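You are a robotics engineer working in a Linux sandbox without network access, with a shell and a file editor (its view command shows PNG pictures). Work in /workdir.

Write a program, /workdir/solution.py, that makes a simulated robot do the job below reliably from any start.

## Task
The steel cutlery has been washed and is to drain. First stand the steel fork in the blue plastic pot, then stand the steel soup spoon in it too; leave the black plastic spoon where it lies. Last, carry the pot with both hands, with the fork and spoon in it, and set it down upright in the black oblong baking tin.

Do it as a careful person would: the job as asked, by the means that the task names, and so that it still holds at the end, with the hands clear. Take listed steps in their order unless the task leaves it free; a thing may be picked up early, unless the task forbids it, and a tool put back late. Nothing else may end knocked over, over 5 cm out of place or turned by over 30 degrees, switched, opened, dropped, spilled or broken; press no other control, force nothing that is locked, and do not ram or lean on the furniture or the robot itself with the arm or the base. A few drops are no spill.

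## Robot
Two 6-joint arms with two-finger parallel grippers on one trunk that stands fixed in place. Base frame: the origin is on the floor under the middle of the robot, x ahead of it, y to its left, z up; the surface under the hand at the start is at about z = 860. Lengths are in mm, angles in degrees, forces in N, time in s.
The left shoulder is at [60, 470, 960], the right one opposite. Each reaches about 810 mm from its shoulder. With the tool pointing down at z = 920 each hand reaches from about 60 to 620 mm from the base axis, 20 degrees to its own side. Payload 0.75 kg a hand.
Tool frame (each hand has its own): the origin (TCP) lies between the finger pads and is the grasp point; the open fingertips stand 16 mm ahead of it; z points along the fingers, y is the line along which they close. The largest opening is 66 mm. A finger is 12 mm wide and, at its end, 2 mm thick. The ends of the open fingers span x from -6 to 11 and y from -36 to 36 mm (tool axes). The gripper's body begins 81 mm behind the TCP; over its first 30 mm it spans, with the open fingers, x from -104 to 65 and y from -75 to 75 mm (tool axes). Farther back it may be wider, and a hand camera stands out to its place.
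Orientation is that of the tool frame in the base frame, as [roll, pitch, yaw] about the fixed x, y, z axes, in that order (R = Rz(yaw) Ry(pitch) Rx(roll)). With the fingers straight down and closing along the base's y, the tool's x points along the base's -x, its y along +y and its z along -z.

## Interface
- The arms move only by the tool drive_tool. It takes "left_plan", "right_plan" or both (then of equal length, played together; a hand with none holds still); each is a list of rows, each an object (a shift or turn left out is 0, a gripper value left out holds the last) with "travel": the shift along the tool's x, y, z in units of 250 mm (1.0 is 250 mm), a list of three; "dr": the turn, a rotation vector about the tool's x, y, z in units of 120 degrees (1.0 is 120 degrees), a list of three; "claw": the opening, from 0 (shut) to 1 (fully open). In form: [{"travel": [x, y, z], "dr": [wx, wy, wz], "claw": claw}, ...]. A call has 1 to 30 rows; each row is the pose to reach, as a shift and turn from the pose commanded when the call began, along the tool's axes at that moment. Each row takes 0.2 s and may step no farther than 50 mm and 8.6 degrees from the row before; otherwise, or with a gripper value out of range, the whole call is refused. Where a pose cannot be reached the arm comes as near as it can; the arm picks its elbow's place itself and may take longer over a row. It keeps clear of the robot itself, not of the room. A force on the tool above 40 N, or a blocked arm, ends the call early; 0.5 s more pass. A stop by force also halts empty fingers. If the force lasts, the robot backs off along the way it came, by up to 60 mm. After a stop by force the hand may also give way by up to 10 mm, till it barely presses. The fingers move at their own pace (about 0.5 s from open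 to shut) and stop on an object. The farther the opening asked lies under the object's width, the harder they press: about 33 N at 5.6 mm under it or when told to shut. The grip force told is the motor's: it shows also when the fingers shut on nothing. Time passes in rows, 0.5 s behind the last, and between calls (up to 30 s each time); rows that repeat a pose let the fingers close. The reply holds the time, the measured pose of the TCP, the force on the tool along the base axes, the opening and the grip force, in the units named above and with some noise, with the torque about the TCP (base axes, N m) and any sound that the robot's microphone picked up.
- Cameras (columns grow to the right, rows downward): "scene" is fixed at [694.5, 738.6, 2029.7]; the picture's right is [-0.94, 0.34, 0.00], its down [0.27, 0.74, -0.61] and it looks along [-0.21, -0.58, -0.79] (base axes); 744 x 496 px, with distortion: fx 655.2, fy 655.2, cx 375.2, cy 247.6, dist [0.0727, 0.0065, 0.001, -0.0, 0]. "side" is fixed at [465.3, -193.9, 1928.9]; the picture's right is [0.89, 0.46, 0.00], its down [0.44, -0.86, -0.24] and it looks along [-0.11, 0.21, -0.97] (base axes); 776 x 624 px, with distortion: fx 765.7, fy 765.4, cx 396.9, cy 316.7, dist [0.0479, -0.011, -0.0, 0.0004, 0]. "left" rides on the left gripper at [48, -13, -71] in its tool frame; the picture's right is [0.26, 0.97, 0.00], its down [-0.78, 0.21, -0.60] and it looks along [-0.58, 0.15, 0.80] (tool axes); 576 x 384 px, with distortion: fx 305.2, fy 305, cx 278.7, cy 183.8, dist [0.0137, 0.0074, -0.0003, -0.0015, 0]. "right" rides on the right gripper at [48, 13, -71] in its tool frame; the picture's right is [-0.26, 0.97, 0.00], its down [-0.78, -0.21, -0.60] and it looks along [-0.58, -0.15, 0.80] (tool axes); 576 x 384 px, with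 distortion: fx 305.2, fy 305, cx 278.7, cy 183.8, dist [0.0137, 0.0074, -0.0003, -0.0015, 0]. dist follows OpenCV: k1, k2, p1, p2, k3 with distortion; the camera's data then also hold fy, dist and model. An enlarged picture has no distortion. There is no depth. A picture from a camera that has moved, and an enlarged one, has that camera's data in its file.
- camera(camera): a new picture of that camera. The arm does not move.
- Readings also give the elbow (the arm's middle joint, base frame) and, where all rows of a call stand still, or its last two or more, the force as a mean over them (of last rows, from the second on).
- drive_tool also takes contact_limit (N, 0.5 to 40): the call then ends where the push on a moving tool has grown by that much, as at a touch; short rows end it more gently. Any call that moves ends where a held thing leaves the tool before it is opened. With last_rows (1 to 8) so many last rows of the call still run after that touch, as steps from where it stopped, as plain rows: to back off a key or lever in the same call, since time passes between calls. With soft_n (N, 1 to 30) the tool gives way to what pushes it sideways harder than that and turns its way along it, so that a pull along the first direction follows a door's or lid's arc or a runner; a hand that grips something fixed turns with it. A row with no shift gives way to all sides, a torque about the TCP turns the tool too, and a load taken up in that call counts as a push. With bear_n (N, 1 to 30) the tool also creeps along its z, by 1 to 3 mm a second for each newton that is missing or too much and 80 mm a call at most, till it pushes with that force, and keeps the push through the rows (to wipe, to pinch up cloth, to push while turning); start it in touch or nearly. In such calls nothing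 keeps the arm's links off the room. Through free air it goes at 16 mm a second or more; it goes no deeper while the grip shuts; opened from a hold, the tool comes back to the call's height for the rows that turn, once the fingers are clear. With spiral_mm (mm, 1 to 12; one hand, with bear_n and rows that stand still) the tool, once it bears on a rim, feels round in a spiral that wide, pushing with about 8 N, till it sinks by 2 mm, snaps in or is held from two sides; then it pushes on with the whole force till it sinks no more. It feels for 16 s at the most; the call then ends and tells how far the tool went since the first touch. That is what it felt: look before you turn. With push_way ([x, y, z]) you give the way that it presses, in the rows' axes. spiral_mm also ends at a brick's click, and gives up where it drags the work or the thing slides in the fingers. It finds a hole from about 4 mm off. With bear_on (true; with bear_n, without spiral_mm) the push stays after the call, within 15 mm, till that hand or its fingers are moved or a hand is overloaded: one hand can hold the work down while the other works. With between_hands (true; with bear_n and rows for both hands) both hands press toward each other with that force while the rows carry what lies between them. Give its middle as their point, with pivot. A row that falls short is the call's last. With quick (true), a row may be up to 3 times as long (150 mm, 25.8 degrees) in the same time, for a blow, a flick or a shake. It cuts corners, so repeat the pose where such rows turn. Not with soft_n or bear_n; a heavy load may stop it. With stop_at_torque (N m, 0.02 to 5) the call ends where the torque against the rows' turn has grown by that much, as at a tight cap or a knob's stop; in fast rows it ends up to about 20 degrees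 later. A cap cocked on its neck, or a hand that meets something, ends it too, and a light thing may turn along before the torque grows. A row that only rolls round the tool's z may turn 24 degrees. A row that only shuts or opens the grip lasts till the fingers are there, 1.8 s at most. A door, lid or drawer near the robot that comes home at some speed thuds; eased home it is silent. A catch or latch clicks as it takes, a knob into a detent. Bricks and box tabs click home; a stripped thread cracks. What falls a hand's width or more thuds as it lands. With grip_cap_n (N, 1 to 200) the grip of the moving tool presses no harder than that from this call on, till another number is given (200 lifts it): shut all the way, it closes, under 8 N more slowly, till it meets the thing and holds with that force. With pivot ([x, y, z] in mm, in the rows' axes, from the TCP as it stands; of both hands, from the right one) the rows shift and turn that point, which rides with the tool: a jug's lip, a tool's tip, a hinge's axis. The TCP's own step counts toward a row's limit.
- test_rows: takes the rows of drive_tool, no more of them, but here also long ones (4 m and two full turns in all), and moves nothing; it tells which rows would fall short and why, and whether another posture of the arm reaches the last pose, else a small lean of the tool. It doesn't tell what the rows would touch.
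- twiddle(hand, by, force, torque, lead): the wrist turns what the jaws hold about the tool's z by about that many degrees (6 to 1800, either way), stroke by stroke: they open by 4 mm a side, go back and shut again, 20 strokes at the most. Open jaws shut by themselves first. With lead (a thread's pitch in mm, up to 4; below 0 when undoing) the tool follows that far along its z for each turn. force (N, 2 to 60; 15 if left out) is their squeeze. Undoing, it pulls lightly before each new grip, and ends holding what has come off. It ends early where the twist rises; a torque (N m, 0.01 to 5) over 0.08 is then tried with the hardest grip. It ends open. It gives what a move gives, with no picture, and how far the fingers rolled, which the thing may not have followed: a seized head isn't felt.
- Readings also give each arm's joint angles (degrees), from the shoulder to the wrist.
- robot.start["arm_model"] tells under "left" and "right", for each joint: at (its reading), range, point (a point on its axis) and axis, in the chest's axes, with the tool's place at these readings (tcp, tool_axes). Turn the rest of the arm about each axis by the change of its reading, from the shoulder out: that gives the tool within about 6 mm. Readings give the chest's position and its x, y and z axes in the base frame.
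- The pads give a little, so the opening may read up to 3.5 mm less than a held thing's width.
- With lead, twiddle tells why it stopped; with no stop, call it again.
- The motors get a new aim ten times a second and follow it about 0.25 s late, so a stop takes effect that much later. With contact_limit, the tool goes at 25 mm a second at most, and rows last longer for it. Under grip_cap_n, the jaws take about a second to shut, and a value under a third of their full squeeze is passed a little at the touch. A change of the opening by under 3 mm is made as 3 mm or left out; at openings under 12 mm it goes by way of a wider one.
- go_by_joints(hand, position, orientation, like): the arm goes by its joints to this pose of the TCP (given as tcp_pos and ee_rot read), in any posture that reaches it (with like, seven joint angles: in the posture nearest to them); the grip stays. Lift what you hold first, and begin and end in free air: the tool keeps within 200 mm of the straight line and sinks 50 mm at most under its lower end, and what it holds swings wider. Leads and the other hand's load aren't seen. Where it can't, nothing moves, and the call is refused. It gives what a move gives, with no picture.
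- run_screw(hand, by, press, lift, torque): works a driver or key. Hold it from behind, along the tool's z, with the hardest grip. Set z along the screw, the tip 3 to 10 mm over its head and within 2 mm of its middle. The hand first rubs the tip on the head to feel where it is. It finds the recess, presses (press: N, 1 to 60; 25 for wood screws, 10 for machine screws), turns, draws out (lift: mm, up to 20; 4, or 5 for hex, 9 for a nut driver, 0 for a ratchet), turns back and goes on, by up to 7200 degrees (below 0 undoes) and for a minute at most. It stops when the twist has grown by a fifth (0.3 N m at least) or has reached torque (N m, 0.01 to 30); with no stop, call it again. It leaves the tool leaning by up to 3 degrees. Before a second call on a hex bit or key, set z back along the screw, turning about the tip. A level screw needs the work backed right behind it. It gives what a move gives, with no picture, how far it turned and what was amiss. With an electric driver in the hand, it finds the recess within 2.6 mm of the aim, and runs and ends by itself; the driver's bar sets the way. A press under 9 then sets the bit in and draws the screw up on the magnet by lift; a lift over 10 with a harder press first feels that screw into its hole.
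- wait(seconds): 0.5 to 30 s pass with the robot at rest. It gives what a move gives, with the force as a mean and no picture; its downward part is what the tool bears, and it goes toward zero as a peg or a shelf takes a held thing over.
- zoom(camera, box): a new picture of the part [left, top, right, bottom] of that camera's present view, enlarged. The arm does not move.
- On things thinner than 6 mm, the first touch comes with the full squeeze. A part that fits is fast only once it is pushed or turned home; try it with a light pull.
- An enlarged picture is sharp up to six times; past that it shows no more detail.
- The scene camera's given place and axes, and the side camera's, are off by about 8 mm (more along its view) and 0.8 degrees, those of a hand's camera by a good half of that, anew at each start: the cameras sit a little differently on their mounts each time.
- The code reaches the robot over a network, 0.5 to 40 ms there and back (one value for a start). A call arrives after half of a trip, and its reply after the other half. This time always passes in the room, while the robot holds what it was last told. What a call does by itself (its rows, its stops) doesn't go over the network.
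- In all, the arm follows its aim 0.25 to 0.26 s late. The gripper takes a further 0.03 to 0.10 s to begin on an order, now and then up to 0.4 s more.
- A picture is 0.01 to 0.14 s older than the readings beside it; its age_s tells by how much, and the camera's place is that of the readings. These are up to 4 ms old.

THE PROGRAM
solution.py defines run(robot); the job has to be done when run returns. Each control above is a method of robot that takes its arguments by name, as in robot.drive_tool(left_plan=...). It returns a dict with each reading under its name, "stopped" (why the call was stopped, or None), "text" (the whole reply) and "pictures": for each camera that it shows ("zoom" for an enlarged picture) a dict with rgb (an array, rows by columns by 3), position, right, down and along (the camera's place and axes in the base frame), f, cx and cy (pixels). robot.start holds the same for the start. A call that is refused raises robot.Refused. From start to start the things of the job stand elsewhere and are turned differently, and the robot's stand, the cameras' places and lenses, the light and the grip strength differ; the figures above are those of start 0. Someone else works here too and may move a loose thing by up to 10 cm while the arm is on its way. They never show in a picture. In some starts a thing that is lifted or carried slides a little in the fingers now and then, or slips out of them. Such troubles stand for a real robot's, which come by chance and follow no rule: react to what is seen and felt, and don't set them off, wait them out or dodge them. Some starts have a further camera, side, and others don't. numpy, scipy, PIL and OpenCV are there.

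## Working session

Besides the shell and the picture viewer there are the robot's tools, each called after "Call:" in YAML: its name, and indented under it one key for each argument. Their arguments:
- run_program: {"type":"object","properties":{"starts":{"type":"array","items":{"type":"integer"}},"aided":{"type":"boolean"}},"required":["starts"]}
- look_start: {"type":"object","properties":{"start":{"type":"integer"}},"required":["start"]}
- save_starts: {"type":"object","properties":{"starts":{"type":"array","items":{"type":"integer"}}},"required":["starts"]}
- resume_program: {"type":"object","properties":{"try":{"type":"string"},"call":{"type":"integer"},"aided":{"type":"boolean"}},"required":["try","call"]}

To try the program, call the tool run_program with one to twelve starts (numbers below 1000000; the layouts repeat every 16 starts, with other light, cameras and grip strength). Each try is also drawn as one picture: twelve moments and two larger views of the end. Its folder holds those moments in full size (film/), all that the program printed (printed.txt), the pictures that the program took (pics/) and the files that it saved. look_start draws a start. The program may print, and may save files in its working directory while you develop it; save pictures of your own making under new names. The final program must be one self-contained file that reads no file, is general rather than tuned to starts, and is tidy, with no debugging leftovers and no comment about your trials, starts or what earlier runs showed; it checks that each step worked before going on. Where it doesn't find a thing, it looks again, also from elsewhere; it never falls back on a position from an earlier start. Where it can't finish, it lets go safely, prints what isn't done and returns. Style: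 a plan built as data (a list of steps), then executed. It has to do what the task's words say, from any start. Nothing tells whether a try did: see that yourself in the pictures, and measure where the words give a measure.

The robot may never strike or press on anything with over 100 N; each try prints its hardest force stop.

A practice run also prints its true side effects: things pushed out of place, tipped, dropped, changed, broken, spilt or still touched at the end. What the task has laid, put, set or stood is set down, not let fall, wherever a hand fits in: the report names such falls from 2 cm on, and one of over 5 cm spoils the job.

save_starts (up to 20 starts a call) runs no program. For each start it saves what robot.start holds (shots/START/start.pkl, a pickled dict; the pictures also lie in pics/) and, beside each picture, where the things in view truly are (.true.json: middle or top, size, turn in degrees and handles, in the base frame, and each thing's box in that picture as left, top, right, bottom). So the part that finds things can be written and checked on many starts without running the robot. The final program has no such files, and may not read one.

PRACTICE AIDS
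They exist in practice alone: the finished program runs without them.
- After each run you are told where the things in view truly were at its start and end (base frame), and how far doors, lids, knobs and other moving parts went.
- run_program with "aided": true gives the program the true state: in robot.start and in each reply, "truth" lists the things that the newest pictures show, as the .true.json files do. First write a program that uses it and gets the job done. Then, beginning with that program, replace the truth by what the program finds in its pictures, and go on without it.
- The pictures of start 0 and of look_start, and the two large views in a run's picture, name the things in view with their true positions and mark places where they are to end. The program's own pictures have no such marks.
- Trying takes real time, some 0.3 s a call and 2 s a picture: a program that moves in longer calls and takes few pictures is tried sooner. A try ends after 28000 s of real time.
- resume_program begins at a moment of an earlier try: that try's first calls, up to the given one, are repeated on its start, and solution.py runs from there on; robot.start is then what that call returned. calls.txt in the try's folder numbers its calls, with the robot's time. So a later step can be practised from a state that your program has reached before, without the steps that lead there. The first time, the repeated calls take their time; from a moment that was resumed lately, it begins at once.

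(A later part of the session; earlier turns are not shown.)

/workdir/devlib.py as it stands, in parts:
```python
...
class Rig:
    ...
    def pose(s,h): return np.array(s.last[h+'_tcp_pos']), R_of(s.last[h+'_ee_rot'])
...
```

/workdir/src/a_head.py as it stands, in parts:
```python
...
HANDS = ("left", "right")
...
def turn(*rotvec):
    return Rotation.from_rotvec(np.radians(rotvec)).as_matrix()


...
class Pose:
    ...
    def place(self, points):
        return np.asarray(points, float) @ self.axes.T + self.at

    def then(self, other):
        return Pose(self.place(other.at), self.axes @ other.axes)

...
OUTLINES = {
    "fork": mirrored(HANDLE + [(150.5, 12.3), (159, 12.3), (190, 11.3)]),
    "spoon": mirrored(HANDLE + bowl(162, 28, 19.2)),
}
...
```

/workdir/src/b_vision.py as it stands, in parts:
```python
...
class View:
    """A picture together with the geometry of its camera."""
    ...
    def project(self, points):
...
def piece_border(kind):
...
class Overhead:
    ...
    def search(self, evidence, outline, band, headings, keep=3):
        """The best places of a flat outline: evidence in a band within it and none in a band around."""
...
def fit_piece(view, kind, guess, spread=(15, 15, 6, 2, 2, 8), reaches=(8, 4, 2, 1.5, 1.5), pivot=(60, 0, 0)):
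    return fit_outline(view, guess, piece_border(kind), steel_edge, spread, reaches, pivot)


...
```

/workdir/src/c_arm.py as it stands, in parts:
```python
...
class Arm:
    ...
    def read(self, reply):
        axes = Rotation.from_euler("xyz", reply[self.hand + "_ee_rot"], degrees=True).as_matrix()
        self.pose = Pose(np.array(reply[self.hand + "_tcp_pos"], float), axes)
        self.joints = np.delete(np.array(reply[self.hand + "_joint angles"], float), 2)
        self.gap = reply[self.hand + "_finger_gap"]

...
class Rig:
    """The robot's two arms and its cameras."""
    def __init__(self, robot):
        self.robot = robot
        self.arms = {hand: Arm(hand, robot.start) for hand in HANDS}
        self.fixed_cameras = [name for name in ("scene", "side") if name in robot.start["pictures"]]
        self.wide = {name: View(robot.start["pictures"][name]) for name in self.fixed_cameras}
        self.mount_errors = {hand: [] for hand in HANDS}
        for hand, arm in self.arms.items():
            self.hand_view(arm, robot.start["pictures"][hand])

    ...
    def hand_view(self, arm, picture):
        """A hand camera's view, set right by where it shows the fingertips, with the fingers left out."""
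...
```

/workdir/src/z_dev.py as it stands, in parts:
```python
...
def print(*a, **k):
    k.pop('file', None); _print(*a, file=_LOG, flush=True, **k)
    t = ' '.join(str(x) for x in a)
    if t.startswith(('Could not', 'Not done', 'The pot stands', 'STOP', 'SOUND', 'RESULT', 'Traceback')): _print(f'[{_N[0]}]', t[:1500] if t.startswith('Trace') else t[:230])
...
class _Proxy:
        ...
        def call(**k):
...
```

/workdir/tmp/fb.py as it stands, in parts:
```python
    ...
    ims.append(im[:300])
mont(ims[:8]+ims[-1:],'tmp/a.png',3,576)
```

Call:
run_program:
  starts: [1,3,4,5,6,7,8,9]
  aided: true

```text
start 1: the program ran to its end; ended at 371 s after 270 calls; force stops 1, the hardest at 49 N; side effects: none; picture: runs/011_start1/film.png
truly, at the start (base frame, mm): fork middle [273.0, 229.0, 863.0], turned 102.0 degrees; cutlery pot middle [374.0, 100.0, 918.0], turned -90.0 degrees; soup spoon middle [275.0, -124.0, 863.0], turned -107.0 degrees; pie tin middle [620.0, 81.0, 877.0], turned 101.0 degrees; salad spoon middle [344.0, 400.0, 863.0], turned -90.0 degrees
truly, at the end (base frame, mm): fork middle [584.0, 72.0, 945.0], turned 177.0 degrees; cutlery pot middle [563.0, 70.0, 922.0], turned -101.0 degrees; soup spoon middle [586.0, 59.0, 950.0], turned -165.0 degrees; pie tin middle [620.0, 81.0, 877.0], turned 101.0 degrees; salad spoon middle [344.0, 400.0, 863.0], turned -90.0 degrees
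[14] STOP time: 29.4 | left_tcp_pos: [302.1, 119.6, 991.2] | left_ee_rot: [-177.7, -14.6, -73.0] | left_contact_force: [-7.3, 10.2, -3.2] | left_wrist_torque: [-0.09, -0.17, -0.06] | left_finger_gap: 36.0 | left_gripper_force: 0.0 | le
[14] Could not pick up the fork: stopped in row 9 (left hand): the force on the tool passed its limit at 49 N (the readings are from after the stop); the commanded pose is now the measured one.
[120] STOP time: 162.6 | left_tcp_pos: [119.4, 331.6, 1074.6] | left_ee_rot: [179.8, 0.1, 112.9] | left_contact_force: [-1.7, 0.7, -0.4] | left_wrist_torque: [0.07, -0.05, 0.03] | left_finger_gap: 66.1 | left_gripper_force: 0.0 | left_j
[120] Could not pick up the spoon: stopped in row 6 (right hand): the held thing left the tool; the commanded pose is now the measured one.
[121] Could not stand the spoon in the pot: the spoon is not in the hand.
[270] The pot stands in the tin with the fork and the spoon in it.

start 3: the program ran to its end; ended at 301 s after 189 calls; force stops 0; side effects: cutlery pot was dragged, not carried; picture: runs/011_start3/film.png
truly, at the start (base frame, mm): fork middle [309.0, 127.0, 863.0], turned 104.0 degrees; cutlery pot middle [302.0, -37.0, 918.0], turned -100.0 degrees; soup spoon middle [366.0, -187.0, 863.0], turned -35.0 degrees; pie tin middle [646.0, -33.0, 877.0], turned 78.0 degrees; salad spoon middle [380.0, 300.0, 863.0], turned -90.0 degrees
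truly, at the end (base frame, mm): fork middle [422.0, -30.0, 941.0], turned 180.0 degrees; cutlery pot middle [402.0, -31.0, 918.0], turned -97.0 degrees; soup spoon middle [367.0, -189.0, 863.0], turned -37.0 degrees; pie tin middle [646.0, -33.0, 877.0], turned 78.0 degrees; salad spoon middle [380.0, 300.0, 863.0], turned -90.0 degrees
truly, parts that move: utensil drawer slides from 0 (shut) to 351 (open) mm: 0 at the start, 0 to 0 on the way, 0 at the end
[12] Could not pick up the fork: the pot has been moved.
[118] Could not stand the spoon in the pot: the pot is not under the hand.
[130] Could not stand the spoon in the pot: the pot is not under the hand.
[138] Could not stand the spoon in the pot: the pot is not under the hand.
[146] Could not stand the spoon in the pot: the pot is not under the hand.
[154] Could not stand the spoon in the pot: the pot is not under the hand.
[166] Could not stand the spoon in the pot: the pot is not under the hand.
[189] Not done: stand the spoon in the pot; take the pot in both hands; set the pot down in the tin.

start 4: the program ran to its end; ended at 104 s after 110 calls; force stops 0; side effects: none; picture: runs/011_start4/film.png
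truly, at the start (base frame, mm): fork middle [304.0, 112.0, 863.0], turned -4.0 degrees; cutlery pot middle [356.0, 0.0, 918.0], turned -90.0 degrees; soup spoon middle [311.0, -199.0, 863.0], turned -2.0 degrees; pie tin middle [554.0, -65.0, 877.0], turned -95.0 degrees; salad spoon middle [326.0, 300.0, 863.0], turned -90.0 degrees
truly, at the end (base frame, mm): fork middle [376.0, -2.0, 941.0], turned 167.0 degrees; cutlery pot middle [356.0, 0.0, 918.0], turned -90.0 degrees; soup spoon middle [311.0, -199.0, 863.0], turned -2.0 degrees; pie tin middle [554.0, -65.0, 877.0], turned -95.0 degrees; salad spoon middle [326.0, 300.0, 863.0], turned -90.0 degrees; mug middle [377.0, 607.0, 905.0], turned -100.0 degrees
truly, parts that move: utensil drawer slides from 0 (shut) to 351 (open) mm: 0 at the start, 0 to 0 on the way, 0 at the end; cutlery drawer slides from 0 (shut) to 351 (open) mm: 0 at the start, 0 to 0 on the way, 0 at the end
[68] Could not stand the fork in the pot: the fork lies beside the pot.
[78] Could not pick up the fork: no hand can get at the handle.
[84] Could not pick up the fork: no hand can get at the handle.
[94] Could not pick up the fork: no hand can get at the handle.
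[100] Could not pick up the fork: no hand can get at the handle.
[110] Could not pick up the fork: no hand can get at the handle.
[110] Not done: pick up the fork; stand the fork in the pot; pick up the spoon; stand the spoon in the pot; take the pot in both hands; set the pot down in the tin.

start 5: the program ran to its end; ended at 111 s after 78 calls; force stops 0; side effects: none; picture: runs/011_start5/film.png
truly, at the start (base frame, mm): fork middle [364.0, 225.0, 863.0], turned -12.0 degrees; cutlery pot middle [265.0, 132.0, 918.0], turned -4.0 degrees; soup spoon middle [309.0, -162.0, 863.0], turned 174.0 degrees; pie tin middle [571.0, 24.0, 877.0], turned -86.0 degrees; salad spoon middle [324.0, 400.0, 863.0], turned -90.0 degrees
truly, at the end (base frame, mm): fork middle [364.0, 225.0, 863.0], turned -12.0 degrees; cutlery pot middle [265.0, 132.0, 918.0], turned -4.0 degrees; soup spoon middle [309.0, -162.0, 863.0], turned 174.0 degrees; pie tin middle [571.0, 24.0, 877.0], turned -86.0 degrees; salad spoon middle [324.0, 400.0, 863.0], turned -90.0 degrees
truly, parts that move: cutlery drawer slides from 0 (shut) to 351 (open) mm: 0 at the start, 0 to 0 on the way, 0 at the end; utensil drawer slides from 0 (shut) to 351 (open) mm: 0 at the start, 0 to 0 on the way, 0 at the end
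[14] Could not pick up the fork: the fork is no longer under the hand.
[26] Could not pick up the fork: the fork is no longer under the hand.
[38] Could not pick up the fork: the fork is no longer under the hand.
[51] Could not pick up the fork: the fork is no longer under the hand.
[63] Could not pick up the fork: the fork is no longer under the hand.
[75] Could not pick up the fork: the fork is no longer under the hand.
[78] Not done: pick up the fork; stand the fork in the pot; pick up the spoon; stand the spoon in the pot; take the pot in both hands; set the pot down in the tin.

start 6: the program ran to its end; ended at 217 s after 147 calls; force stops 0; side effects: flask tipped; flask was pushed out of place; picture: runs/011_start6/film.png
truly, at the start (base frame, mm): fork middle [258.0, 180.0, 863.0], turned 86.0 degrees; cutlery pot middle [387.0, 50.0, 918.0], turned -90.0 degrees; soup spoon middle [361.0, -145.0, 863.0], turned 75.0 degrees; pie tin middle [575.0, -36.0, 877.0], turned 88.0 degrees; salad spoon middle [357.0, 350.0, 863.0], turned -90.0 degrees; drinking bottle cap middle [600.0, 510.0, 1077.0], turned -90.0 degrees
truly, at the end (base frame, mm): fork middle [407.0, 48.0, 941.0], turned 175.0 degrees; cutlery pot middle [387.0, 50.0, 918.0], turned -90.0 degrees; soup spoon middle [361.0, -145.0, 863.0], turned 75.0 degrees; pie tin middle [575.0, -36.0, 877.0], turned 88.0 degrees; salad spoon middle [357.0, 350.0, 863.0], turned -90.0 degrees
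truly, parts that move: cutlery drawer slides from 0 (shut) to 351 (open) mm: 0 at the start, 0 to 0 on the way, 0 at the end
[80] Could not stand the fork in the pot: the fork lies beside the pot.
[89] Could not pick up the fork: the fork is not where it was seen.
[100] Could not pick up the fork: the fork is not where it was seen.
[101] SOUND ['heard: thud']
[120] Could not pick up the fork: the fork is not where it was seen.
[131] Could not pick up the fork: the fork is not where it was seen.
[143] Could not pick up the fork: the fork is not where it was seen.
[147] Not done: pick up the fork; stand the fork in the pot; pick up the spoon; stand the spoon in the pot; take the pot in both hands; set the pot down in the tin.

start 7: the program ran to its end; ended at 316 s after 236 calls; force stops 1, the hardest at 40 N; side effects: cutlery pot tipped; picture: runs/011_start7/film.png
truly, at the start (base frame, mm): fork middle [281.0, 168.0, 863.0], turned -171.0 degrees; cutlery pot middle [353.0, 50.0, 918.0], turned -90.0 degrees; soup spoon middle [319.0, -172.0, 863.0], turned -15.0 degrees; pie tin middle [596.0, 170.0, 877.0], turned -67.0 degrees; salad spoon middle [323.0, 350.0, 863.0], turned -90.0 degrees
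truly, at the end (base frame, mm): fork middle [556.0, 104.0, 891.0], turned 57.0 degrees; cutlery pot middle [567.0, 149.0, 907.0], turned -54.0 degrees; soup spoon middle [545.0, 112.0, 890.0], turned 57.0 degrees; pie tin middle [595.0, 170.0, 877.0], turned -67.0 degrees; salad spoon middle [323.0, 350.0, 863.0], turned -90.0 degrees
truly, parts that move: utensil drawer slides from 0 (shut) to 351 (open) mm: 0 at the start, 0 to 0 on the way, 0 at the end; cutlery drawer slides from 0 (shut) to 351 (open) mm: 0 at the start, 0 to 0 on the way, 0 at the end; towel drawer slides from 0 (shut) to 351 (open) mm: 0 at the start, 0 to 0 on the way, 0 at the end
[192] STOP time: 243.3 | left_tcp_pos: [569.3, 130.4, 967.9] | left_ee_rot: [-179.9, 65.1, 94.5] | left_contact_force: [-5.3, 8.1, 2.3] | left_wrist_torque: [0.0, -0.06, 0.35] | left_finger_gap: 59.2 | left_gripper_force: 11.8 | left_jo
[192] Could not set the pot down in the tin: stopped in row 2 (right hand): the held thing left the tool; the commanded pose is now the measured one.
[193] STOP time: 248.0 | left_tcp_pos: [561.8, 118.0, 994.1] | left_ee_rot: [175.3, 66.2, 88.4] | left_contact_force: [-0.2, 0.3, -0.3] | left_wrist_torque: [-0.1, -0.12, 0.22] | left_finger_gap: 61.2 | left_gripper_force: 0.2 | left_jo
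[193] Could not set the pot down in the tin: stopped in row 21 (right hand): the force on the tool passed its limit at 40 N (the readings are from after the stop); the commanded pose is now the measured one.
[204] Could not set the pot down in the tin: the right hand cannot reach that far.
[204] Could not set the pot down in the tin: the right hand cannot reach that far.
[204] Could not set the pot down in the tin: the right hand cannot reach that far.
[204] Could not set the pot down in the tin: the right hand cannot reach that far.
[236] Not done: set the pot down in the tin.

start 8: the program ran to its end; ended at 306 s after 233 calls; force stops 0; side effects: none; picture: runs/011_start8/film.png
truly, at the start (base frame, mm): fork middle [279.0, 193.0, 863.0], turned 173.0 degrees; cutlery pot middle [388.0, 50.0, 918.0], turned -90.0 degrees; soup spoon middle [350.0, -149.0, 863.0], turned 88.0 degrees; pie tin middle [597.0, 175.0, 877.0], turned -88.0 degrees; salad spoon middle [358.0, 350.0, 863.0], turned -90.0 degrees; drinking bottle cap middle [600.0, 510.0, 1077.0], turned -90.0 degrees
truly, at the end (base frame, mm): fork middle [579.0, 83.0, 947.0], turned 160.0 degrees; cutlery pot middle [558.0, 82.0, 922.0], turned -102.0 degrees; soup spoon middle [572.0, 97.0, 946.0], turned -156.0 degrees; pie tin middle [597.0, 175.0, 877.0], turned -88.0 degrees; salad spoon middle [358.0, 350.0, 863.0], turned -90.0 degrees
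[118] Could not stand the spoon in the pot: the pot is not under the hand.
[127] Could not stand the spoon in the pot: the pot is not under the hand.
[233] The pot stands in the tin with the fork and the spoon in it.

start 9: the program ran to its end; ended at 450 s after 357 calls; force stops 2, the hardest at 42 N; side effects: none; picture: runs/011_start9/film.png
truly, at the start (base frame, mm): fork middle [294.0, 180.0, 863.0], turned -90.0 degrees; cutlery pot middle [387.0, 103.0, 918.0], turned 108.0 degrees; soup spoon middle [369.0, -168.0, 863.0], turned -95.0 degrees; pie tin middle [594.0, 80.0, 877.0], turned -90.0 degrees; salad spoon middle [324.0, 350.0, 863.0], turned -90.0 degrees
truly, at the end (base frame, mm): fork middle [577.0, 60.0, 948.0], turned 170.0 degrees; cutlery pot middle [560.0, 57.0, 922.0], turned 98.0 degrees; soup spoon middle [575.0, 61.0, 948.0], turned -153.0 degrees; pie tin middle [594.0, 80.0, 877.0], turned -90.0 degrees; salad spoon middle [324.0, 350.0, 863.0], turned -90.0 degrees
truly, parts that move: cutlery drawer slides from 0 (shut) to 351 (open) mm: 0 at the start, 0 to 0 on the way, 0 at the end
[14] Could not pick up the fork: the fork is no longer under the hand.
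[48] STOP time: 62.9 | left_tcp_pos: [227.3, 308.9, 1056.4] | left_ee_rot: [179.7, 9.9, 89.0] | left_contact_force: [-0.4, 0.2, 1.1] | left_wrist_torque: [0.13, 0.11, -0.01] | left_finger_gap: 0.0 | left_gripper_force: 21.9 | left_join
[48] Could not stand the fork in the pot: stopped in row 6 (left hand): the held thing left the tool; the commanded pose is now the measured one.
[49] Could not stand the fork in the pot: the fork is not in the hand.
[73] STOP time: 90.6 | left_tcp_pos: [214.0, 378.2, 876.8] | left_ee_rot: [179.7, 9.6, 85.4] | left_contact_force: [-0.8, 3.6, 6.4] | left_wrist_torque: [-0.02, -0.13, 0.05] | left_finger_gap: 27.4 | left_gripper_force: 2.3 | left_join
[73] Could not pick up the fork: stopped in row 2 (left hand): the force on the tool passed its limit at 40 N (the readings are from after the stop); the commanded pose is now the measured one.
[106] STOP time: 128.3 | left_tcp_pos: [213.5, 378.9, 932.5] | left_ee_rot: [179.9, 9.8, 85.7] | left_contact_force: [-0.1, 1.9, 0.9] | left_wrist_torque: [-0.04, 0.26, -0.02] | left_finger_gap: 0.0 | left_gripper_force: 21.6 | left_joi
[106] Could not pick up the fork: stopped in row 6 (left hand): the held thing left the tool; the commanded pose is now the measured one.
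[107] Could not stand the fork in the pot: the fork is not in the hand.
[136] STOP time: 160.1 | left_tcp_pos: [215.7, 395.7, 876.8] | left_ee_rot: [179.4, 10.1, 86.4] | left_contact_force: [-7.2, 5.9, 31.0] | left_wrist_torque: [0.43, 0.28, -0.13] | left_finger_gap: 28.8 | left_gripper_force: 5.7 | left_jo
[136] Could not pick up the fork: stopped in row 2 (left hand): the force on the tool passed its limit at 42 N (the readings are from after the stop); the commanded pose is now the measured one.
[357] The pot stands in the tin with the fork and the spoon in it.
```

```bash
cd /workdir && ls runs/011_start1; cat > tmp/lib.py <<'E'
import sys,pickle,json,time,glob,os
os.chdir('/workdir')
exec(''.join(open(f'src/{n}.py').read() for n in ('a_head','b_vision','c_arm','d_job')))
np.set_printoptions(precision=1,suppress=True,linewidth=190)
def load(run):
    d=f'runs/{run}'; start,log=pickle.load(open(d+'/log.pkl','rb'))
    files=sorted(glob.glob(d+'/pics/*.png'),key=lambda f:int(os.path.basename(f).split('_')[0]))
    rd=lambda f: cv2.imread(f)[...,::-1].copy()
    for c,p in start['pictures'].items(): p['rgb']=rd(f'{d}/pics/000_{c}.png')
    files=[f for f in files if not os.path.basename(f).startswith('000_')]
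    i=0
    for n,k,r in log:
        if isinstance(r,dict) and r.get('pictures'):
            for c,p in r['pictures'].items():
                assert files[i].endswith(c+'.png'),(files[i],c); p['rgb']=rd(files[i]); p['file']=files[i]; i+=1
    return start,[None]+log
class FR:
    class Refused(Exception): pass
    def __init__(s,start): s.start=start
def view_at(start,log,n,rig=None):
    """the view of call n as the program had it"""
    rig=rig or Rig(FR(start)); v=None
    for name,k,r in log[1:n+1]:
        if not isinstance(r,dict): continue
        if 'left_tcp_pos' in r:
            for a in rig.arms.values(): a.read(r)
        if name=='camera' and k['camera'] in HANDS and (len(rig.mount_errors[k['camera']])<5 or r is log[n][2]): v=rig.hand_view(rig.arms[k['camera']],r['pictures'][k['camera']])
    name,k,r=log[n]
    if not(name=='camera' and k['camera'] in HANDS): v=View(list(r['pictures'].values())[0])
    return v,rig
def truth_at(start,log,n):
    t={}
    for r in [start]+[x[2] for x in log[1:n+1]]:
        if isinstance(r,dict):
            for th in r.get('truth') or []: t[th['name']]=th
    return t
def draw(v,items=(),mask=True,scale=1):
    im=v.rgb[...,::-1].astype(np.uint8).copy()
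    if mask:
        cs,_=cv2.findContours((v.clear<.5).astype(np.uint8),cv2.RETR_LIST,cv2.CHAIN_APPROX_NONE); cv2.drawContours(im,cs,-1,(255,0,255),1)
    im=cv2.resize(im,None,fx=scale,fy=scale)
    for pts,col in items:
        for p in v.project(pts): cv2.circle(im,(int((p[0]+.5)*scale),int((p[1]+.5)*scale)),1,col,-1)
    return im
def sheet(ims,cols,out,w=576):
    ims=[cv2.resize(i,(w,int(i.shape[0]*w/i.shape[1]))) for i in ims]; h=max(i.shape[0] for i in ims)
    ims=[np.pad(i,((0,h-i.shape[0]),(0,0),(0,0))) for i in ims]
    while len(ims)%cols: ims.append(np.zeros_like(ims[0]))
    cv2.imwrite(out,np.vstack([np.hstack(ims[i:i+cols]) for i in range(0,len(ims),cols)]))
E
cat > pic.py <<'E'
"""pic.py cols width run:call[,call..] ... -> tmp/a.png ; call ranges a-b give all hand pictures, a+b all pictures"""
import sys; sys.path.insert(0,'/workdir/tmp')
from lib import *
ims=[]
for a in sys.argv[3:]:
    run,calls=a.split(':'); start,log=load(run)
    ns=[]
    for c in calls.split(','):
        if '-' in c: lo,hi=map(int,c.split('-')); ns+=[n for n in range(lo,min(hi+1,len(log))) if log[n][0]=='camera' and log[n][1]['camera'] in HANDS]
        elif '+' in c: lo,hi=map(int,c.split('+')); ns+=[n for n in range(lo,min(hi+1,len(log))) if log[n][0] in('camera','zoom')]
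        else: ns.append(int(c))
    for n in ns:
        im=list(log[n][2]['pictures'].values())[0]['rgb'][...,::-1].copy(); cv2.putText(im,f'{run}:{n}',(5,22),0,.7,(0,255,0),2); ims.append(im)
sheet(ims,int(sys.argv[1]),'tmp/a.png',int(sys.argv[2]))
E
cat > tr.sh <<'E'
#!/bin/bash
# tr.sh run from to : the trace between two call numbers
python3 - "$@" <<'P'
import sys,re
run,a,b=sys.argv[1],int(sys.argv[2]),int(sys.argv[3]); skip=sys.argv[4] if len(sys.argv)>4 else 'lower_to_touch|hover'; n=0
for l in open(f'/workdir/runs/{run}/trace.txt'):
    m=re.search(r'\[(\d+)\] ',l[:22])
    if m: n=int(m.group(1))
    if a<=n<=b and not re.search(skip,l): print(re.sub(r' dR=\[.*?\]','',re.sub(r' +',' ',l.rstrip()))[:190])
P
E
chmod +x tr.sh; ./tr.sh 011_start1 6 14; ./tr.sh 011_start5 6 14; python3 pic.py 3 576 011_start1:6,7,8,11 011_start5:6,9-14
```

```text
calls.txt
film
film.png
log.pkl
pics
printed.txt
solution.py
trace.txt
 TRUTH [6] fork ([273.0, 229.0, 863.0], 102.0, 1) [857.0, 868.0]
 TRUTH [6] cutlery pot ([374.0, 100.0, 918.0], -90.0, 0) [860.0, 975.0]
 TRUTH [6] soup spoon ([275.0, -124.0, 863.0], -107.0, 1) [857.0, 868.0]
 TRUTH [6] pie tin ([620.0, 81.0, 877.0], 101.0, 0) [860.0, 895.0]
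 TRUTH [6] salad spoon ([344.0, 400.0, 863.0], -90.0, 1) [857.0, 868.0]
 [7] best_of sight 1.00/1.00 [] -> <[387.1 101. 859.9] h-0 t0.0>
 [7] best_of find_tin 1.00/0.90 1.00/0.44 1.00/0.44 [] -> <[629.9 81.8 857.5] h101 t1.5>
 [8] recognise ['fork'] -> <[307. 134.4 859.1] h102 t2.1>
 [8] survey [] -> {pot: <[387.1 101. 859.9] h-0 t0.0>, tin: <[629.9 81.8 857.5] h101 t1.5>, fork: <[307. 134.4 859.1] h102 t2.1>}
 [8] choose_grasp [] -> Grasp(left s42 a-10)
[9] t=23.1 travel<home_in<pick_up l n=30 p=[ 244.3 164.8 1069. ] d=[-68.6 59.8 47.4] F=[-7.3, 10.6, -5.8] gap=66.1 g=0.1
[10] t=26.5 travel<home_in<pick_up l n=14 p=[ 313.2 104.9 1021.8] d=[ 0.3 -0.1 0.2] F=[-9.4, 13.8, -4.8] gap=66.1 g=0.0
 [11] recognise ['fork'] -> <[292.7 121. 865.5] h106 t2.3>
 [11] choose_grasp [] -> Grasp(left s42 a-10)
STOP time: 29.4 | left_tcp_pos: [302.1, 119.6, 991.2] | left_ee_rot: [-177.7, -14.6, -73.0] | left_contact_force: [-7.3, 10.2, -3.2] | left_wrist_torque: [-0.09, -0.17, -0.06] | left_finger_
[14] t=29.4 move<settle<home_in l n=10 p=[302.1 119.6 991.2] d=[-0.1 -0.1 -0.4] F=[-7.3, 10.2, -3.2] gap=36.0 g=0.0
Could not pick up the fork: stopped in row 9 (left hand): the force on the tool passed its limit at 49 N (the readings are from after the stop); the commanded pose is now the measured one.
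== pick up the fork
 TRUTH [6] fork ([364.0, 225.0, 863.0], -12.0, 1) [857.0, 868.0]
 TRUTH [6] cutlery pot ([265.0, 132.0, 918.0], -4.0, 0) [860.0, 975.0]
 TRUTH [6] soup spoon ([309.0, -162.0, 863.0], 174.0, 1) [857.0, 868.0]
 TRUTH [6] pie tin ([571.0, 24.0, 877.0], -86.0, 0) [860.0, 895.0]
 TRUTH [6] salad spoon ([324.0, 400.0, 863.0], -90.0, 1) [857.0, 868.0]
 [7] best_of sight 1.00/0.99 [] -> <[253.3 122.8 860. ] h0 t0.1>
 [7] best_of find_tin 1.00/0.99 1.00/0.45 0.86/0.44 [] -> <[560.8 9.1 858. ] h93 t0.2>
 [8] recognise ['fork'] -> <[263.3 238.8 868. ] h-13 t1.2>
 [8] survey [] -> {pot: <[253.3 122.8 860. ] h0 t0.1>, tin: <[560.8 9.1 858. ] h93 t0.2>, fork: <[263.3 238.8 868. ] h-13 t1.2>}
 [8] choose_grasp [] -> Grasp(left s28 a40)
[9] t=18.9 travel<home_in<pick_up l n=11 p=[ 221.2 247.2 1028.6] d=[ 0.9 -0.9 -0.8] F=[-8.0, 7.8, -4.6] gap=65.9 g=0.0
 [10] recognise ['fork'] -> <[274.7 261.9 872.3] h-12 t1.7>
 [10] choose_grasp [] -> Grasp(left s28 a40)
[13] t=22.2 move<settle<home_in l n=11 p=[214.9 276. 928.1] d=[-0.5 -0.3 -1.4] F=[0.9, -1.1, 7.3] gap=35.9 g=0.2
 [14] best_of home_in 1.00/0.29 1.00/0.44 1.00/0.09 1.00/0.28 1.00/0.44 1.00/0.15 1.00/0.43 1.00/0.44 1.00/0.25 [] -> None
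Could not pick up the fork: the fork is no longer under the hand.
== pick up the fork
```

View /workdir/tmp/a.png

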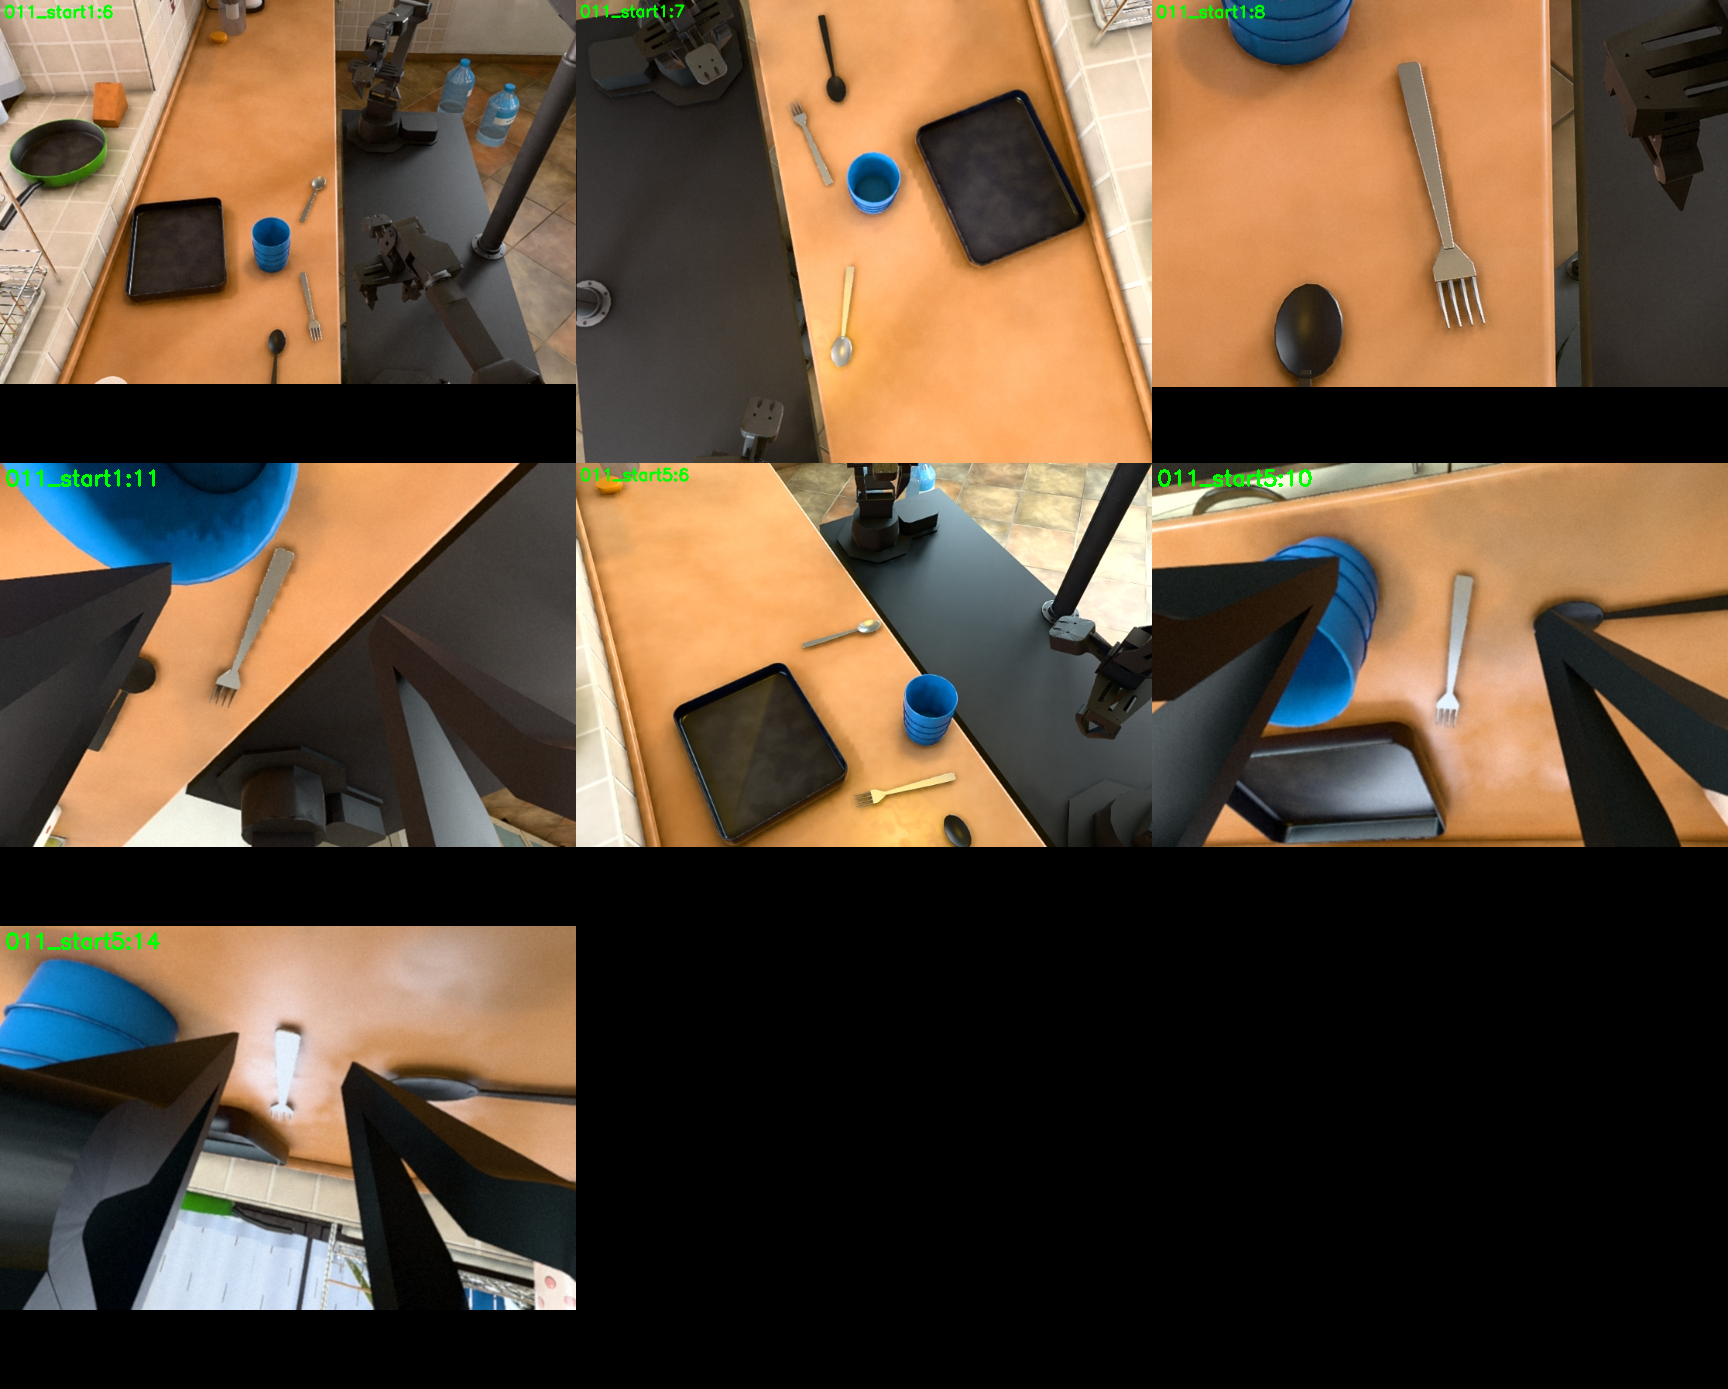

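```bash
cd /workdir && cat > tmp/d1.py <<'E'
import sys; sys.path.insert(0,'/workdir/tmp')
from lib import *
s,l=load('011_start5'); v,rig=view_at(s,l,14)
print(rig.mount_errors)
piece=Pose(np.array([274.7,261.9,872.3]),turn(0,0,-12))
ims=[draw(v,[(piece.place(OUTLINES['fork']),(0,255,0))],scale=2)]
for x,y,z in ((0,-10,0),(0,-10,-8),(0,-10,-15)):
    f=fit_piece(v,'fork',piece.then(Pose(np.array([x,y,z*1.]))),(15,15,8,2,3,5)); print(f.pose.at,f.pose.heading,f.pose.tilt,f.support)
    ims.append(draw(v,[(f.pose.place(piece_border('fork')(v,f.pose)[0]),(0,255,0))],scale=2))
sheet([i[100:500,350:800] for i in ims],4,'tmp/a.png',450)
E
python3 tmp/d1.py; ./tr.sh 011_start4 58 80; ./tr.sh 011_start6 70 102
```

```text
{'left': [array([2. , 3.6, 0.7])], 'right': [array([ 3.8, -0.2, -3.1])]}
[268.3 255.6 877. ] -11.80759240312332 1.1389842508711252 0.4409090909090909
[286.8 252.1 866.7] -15.066142446171968 1.1989749962186442 0.21818181818181817
[268.4 257.8 861.8] -15.418099276464586 1.3044041229265702 0.16818181818181818
[58] t=81.2 move<stand_in_pot l n=5 p=[ 331.3 6.5 1116.4] d=[-0.2 -0.8 -1.6] F=[1.3, -1.8, -7.6] gap=65.5 g=0.0
[60] t=88.0 travel<park<survey l n=30 p=[ 154. 300.6 1080.8] d=[ 34. -29.4 5.8] F=[2.3, -9.3, 4.6] gap=65.5 g=0.0
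[61] t=90.4 travel<park<survey l n=9 p=[ 120.2 329.9 1074.9] d=[ 0.2 -0.1 -0.1] F=[1.4, -7.4, 4.4] gap=65.5 g=0.2
 [64] best_of sight 1.00/0.99 [] -> <[351.3 1.6 859.8] h-0 t0.1>
 [64] best_of find_tin 0.87/0.99 0.97/0.45 1.00/0.37 [] -> <[548.2 -65.2 857.3] h85 t0.8>
 [65] recognise ['fork'] -> None
 [66] recognise ['fork'] -> None
 [67] recognise ['fork'] -> None
 [68] recognise ['fork'] -> <[ 655.6 -120.6 866.4] h83 t1.8>
 [68] survey [] -> {pot: <[351.3 1.6 859.8] h-0 t0.1>, tin: <[548.2 -65.2 857.3] h85 t0.8>, fork: <[ 655.6 -120.6 866.4] h83 t1.8>}
Could not stand the fork in the pot: the fork lies beside the pot.
== pick up the fork
 [70] best_of sight 1.00/0.97 [] -> <[359.4 8.7 859.9] h-0 t0.0>
 [70] best_of find_tin 0.94/0.99 1.00/0.32 0.90/0.65 [] -> <[557.5 -54.8 856. ] h85 t1.5>
 [71] recognise ['fork'] -> None
 [72] recognise ['fork'] -> None
 [73] recognise ['fork'] -> None
 [74] recognise ['fork'] -> None
 [74] best_of sight 1.00/0.99 [] -> <[351.3 1.6 859.8] h-0 t0.1>
 [74] best_of find_tin 0.87/0.99 0.97/0.45 1.00/0.37 [] -> <[548.2 -65.2 857.3] h85 t0.8>
 [75] recognise ['fork'] -> None
 [76] recognise ['fork'] -> None
 [77] recognise ['fork'] -> None
 [78] recognise ['fork'] -> <[ 655.6 -120.1 865.1] h83 t1.3>
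 [78] survey [] -> {pot: <[359.4 8.7 859.9] h-0 t0.0>, tin: <[557.5 -54.8 856. ] h85 t1.5>, fork: <[ 663.7 -113. 865.2] h83 t1.3>}
Could not pick up the fork: no hand can get at the handle.
== pick up the fork
 [80] best_of sight 1.00/0.99 [] -> <[351.3 1.6 859.8] h-0 t0.1>
 [80] best_of find_tin 0.87/0.99 0.97/0.45 1.00/0.37 [] -> <[548.2 -65.2 857.3] h85 t0.8>
 TRUTH [70] fork ([407.0, 48.0, 941.0], 175.0, 57) [859.0, 1023.0]
[71] t=96.6 move<stand_in_pot l n=5 p=[ 372.5 48.5 1117. ] d=[-2.7 -0.4 -1.9] F=[0.1, 2.6, -9.1] gap=66.0 g=0.0
[73] t=103.4 travel<park<survey l n=30 p=[ 129.6 319.2 1079.7] d=[ 9.6 -10.8 4.7] F=[2.6, -8.4, 7.5] gap=66.0 g=0.0
[74] t=105.0 travel<park<survey l n=5 p=[ 119.3 328.2 1076.4] d=[-0.7 -1.8 1.4] F=[4.1, -8.2, 6.5] gap=66.0 g=0.0
 [77] best_of sight 1.00/0.98 [] -> <[382.2 45.8 859.9] h0 t0.0>
 [77] best_of find_tin 0.97/1.00 1.00/0.61 0.92/0.36 [] -> <[567.7 -38.4 856.2] h88 t1.5>
 [78] recognise ['fork'] -> None
 [79] recognise ['fork'] -> None
 [80] recognise ['fork'] -> <[655.6 431.7 856.1] h-52 t0.4>
 [80] survey [] -> {pot: <[382.2 45.8 859.9] h0 t0.0>, tin: <[567.7 -38.4 856.2] h88 t1.5>, fork: <[655.6 431.7 856.1] h-52 t0.4>}
Could not stand the fork in the pot: the fork lies beside the pot.
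== pick up the fork
 [82] best_of sight 1.00/0.97 [] -> <[386.1 51. 860. ] h0 t0.0>
 [82] best_of find_tin 1.00/0.98 1.00/0.48 1.00/0.43 [] -> <[571.5 -34.1 857.2] h87 t1.4>
 [83] recognise ['fork'] -> None
 [84] recognise ['fork'] -> None
 [85] recognise ['fork'] -> None
 [86] recognise ['fork'] -> <[ 194.4 -198.6 865.1] h-91 t1.2>
 [86] survey [] -> {pot: <[386.1 51. 860. ] h0 t0.0>, tin: <[571.5 -34.1 857.2] h87 t1.4>, fork: <[ 194.4 -198.6 865.1] h-91 t1.2>}
 [86] choose_grasp [] -> Grasp(right s42 a0)
[87] t=115.3 travel<home_in<pick_up r n=30 p=[ 193.4 -169.8 1026.6] d=[-1.4 -1.1 -0.4] F=[-4.9, -11.4, -4.4] gap=66.0 g=0.0
[88] t=116.4 travel<home_in<pick_up r n=3 p=[ 195.3 -166.8 1027.3] d=[0.5 1.9 0.3] F=[-6.0, -11.9, -7.2] gap=66.0 g=0.1
 [89] recognise ['fork'] -> <[ 190.1 -268.8 880.5] h-92 t4.2>
Could not pick up the fork: the fork is not where it was seen.
== pick up the fork
[90] t=118.2 move<rise<park r n=4 p=[ 195.9 -169.1 1059.3] d=[ 1.1 -0.4 -0.7] F=[-0.1, -1.1, -9.8] gap=66.0 g=0.1
[91] t=124.7 travel<park<survey r n=30 p=[ 128.5 -307.1 1079.8] d=[ 8.5 22.9 4.8] F=[5.1, 8.9, 5.6] gap=66.0 g=0.0
[92] t=126.8 travel<park<survey r n=8 p=[ 121.2 -330.1 1075.3] d=[ 1.2 -0.1 0.3] F=[2.7, 7.4, 4.5] gap=66.0 g=0.1
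 [95] best_of sight 1.00/0.98 [] -> <[382.2 45.8 859.9] h0 t0.0>
 [95] best_of find_tin 0.97/1.00 1.00/0.47 0.92/0.36 [] -> <[567.7 -38.4 856.3] h88 t1.5>
 [96] recognise ['fork'] -> None
 [97] recognise ['fork'] -> None
 [98] recognise ['fork'] -> <[655.4 431.8 860. ] h-52 t0.4>
 [98] survey [] -> {pot: <[382.2 45.8 859.9] h0 t0.0>, tin: <[567.7 -38.4 856.3] h88 t1.5>, fork: <[655.4 431.8 860. ] h-52 t0.4>}
 [98] choose_grasp [] -> Grasp(left s42 a30)
[99] t=135.5 travel<home_in<pick_up l n=30 p=[584.7 460.6 993.1] d=[-0.5 -0.6 -0.6] F=[-16.7, -0.8, -3.0] gap=66.0 g=0.0
 [100] recognise ['fork'] -> None
 [100] recognise ['fork'] -> None
 [100] recognise ['fork'] -> None
 [100] recognise ['fork'] -> None
Could not pick up the fork: the fork is not where it was seen.
== pick up the fork
SOUND ['heard: thud']
[101] t=137.9 move<rise<park l n=5 p=[ 585.3 461.8 1057. ] d=[ 0.1 0.6 -3. ] F=[-19.0, -0.1, -10.1] gap=66.0 g=0.0
[102] t=144.4 travel<park<survey l n=30 p=[ 119.8 330.5 1076.5] d=[-0.2 0.5 1.5] F=[5.4, -7.8, 6.1] gap=66.0 g=0.0
```

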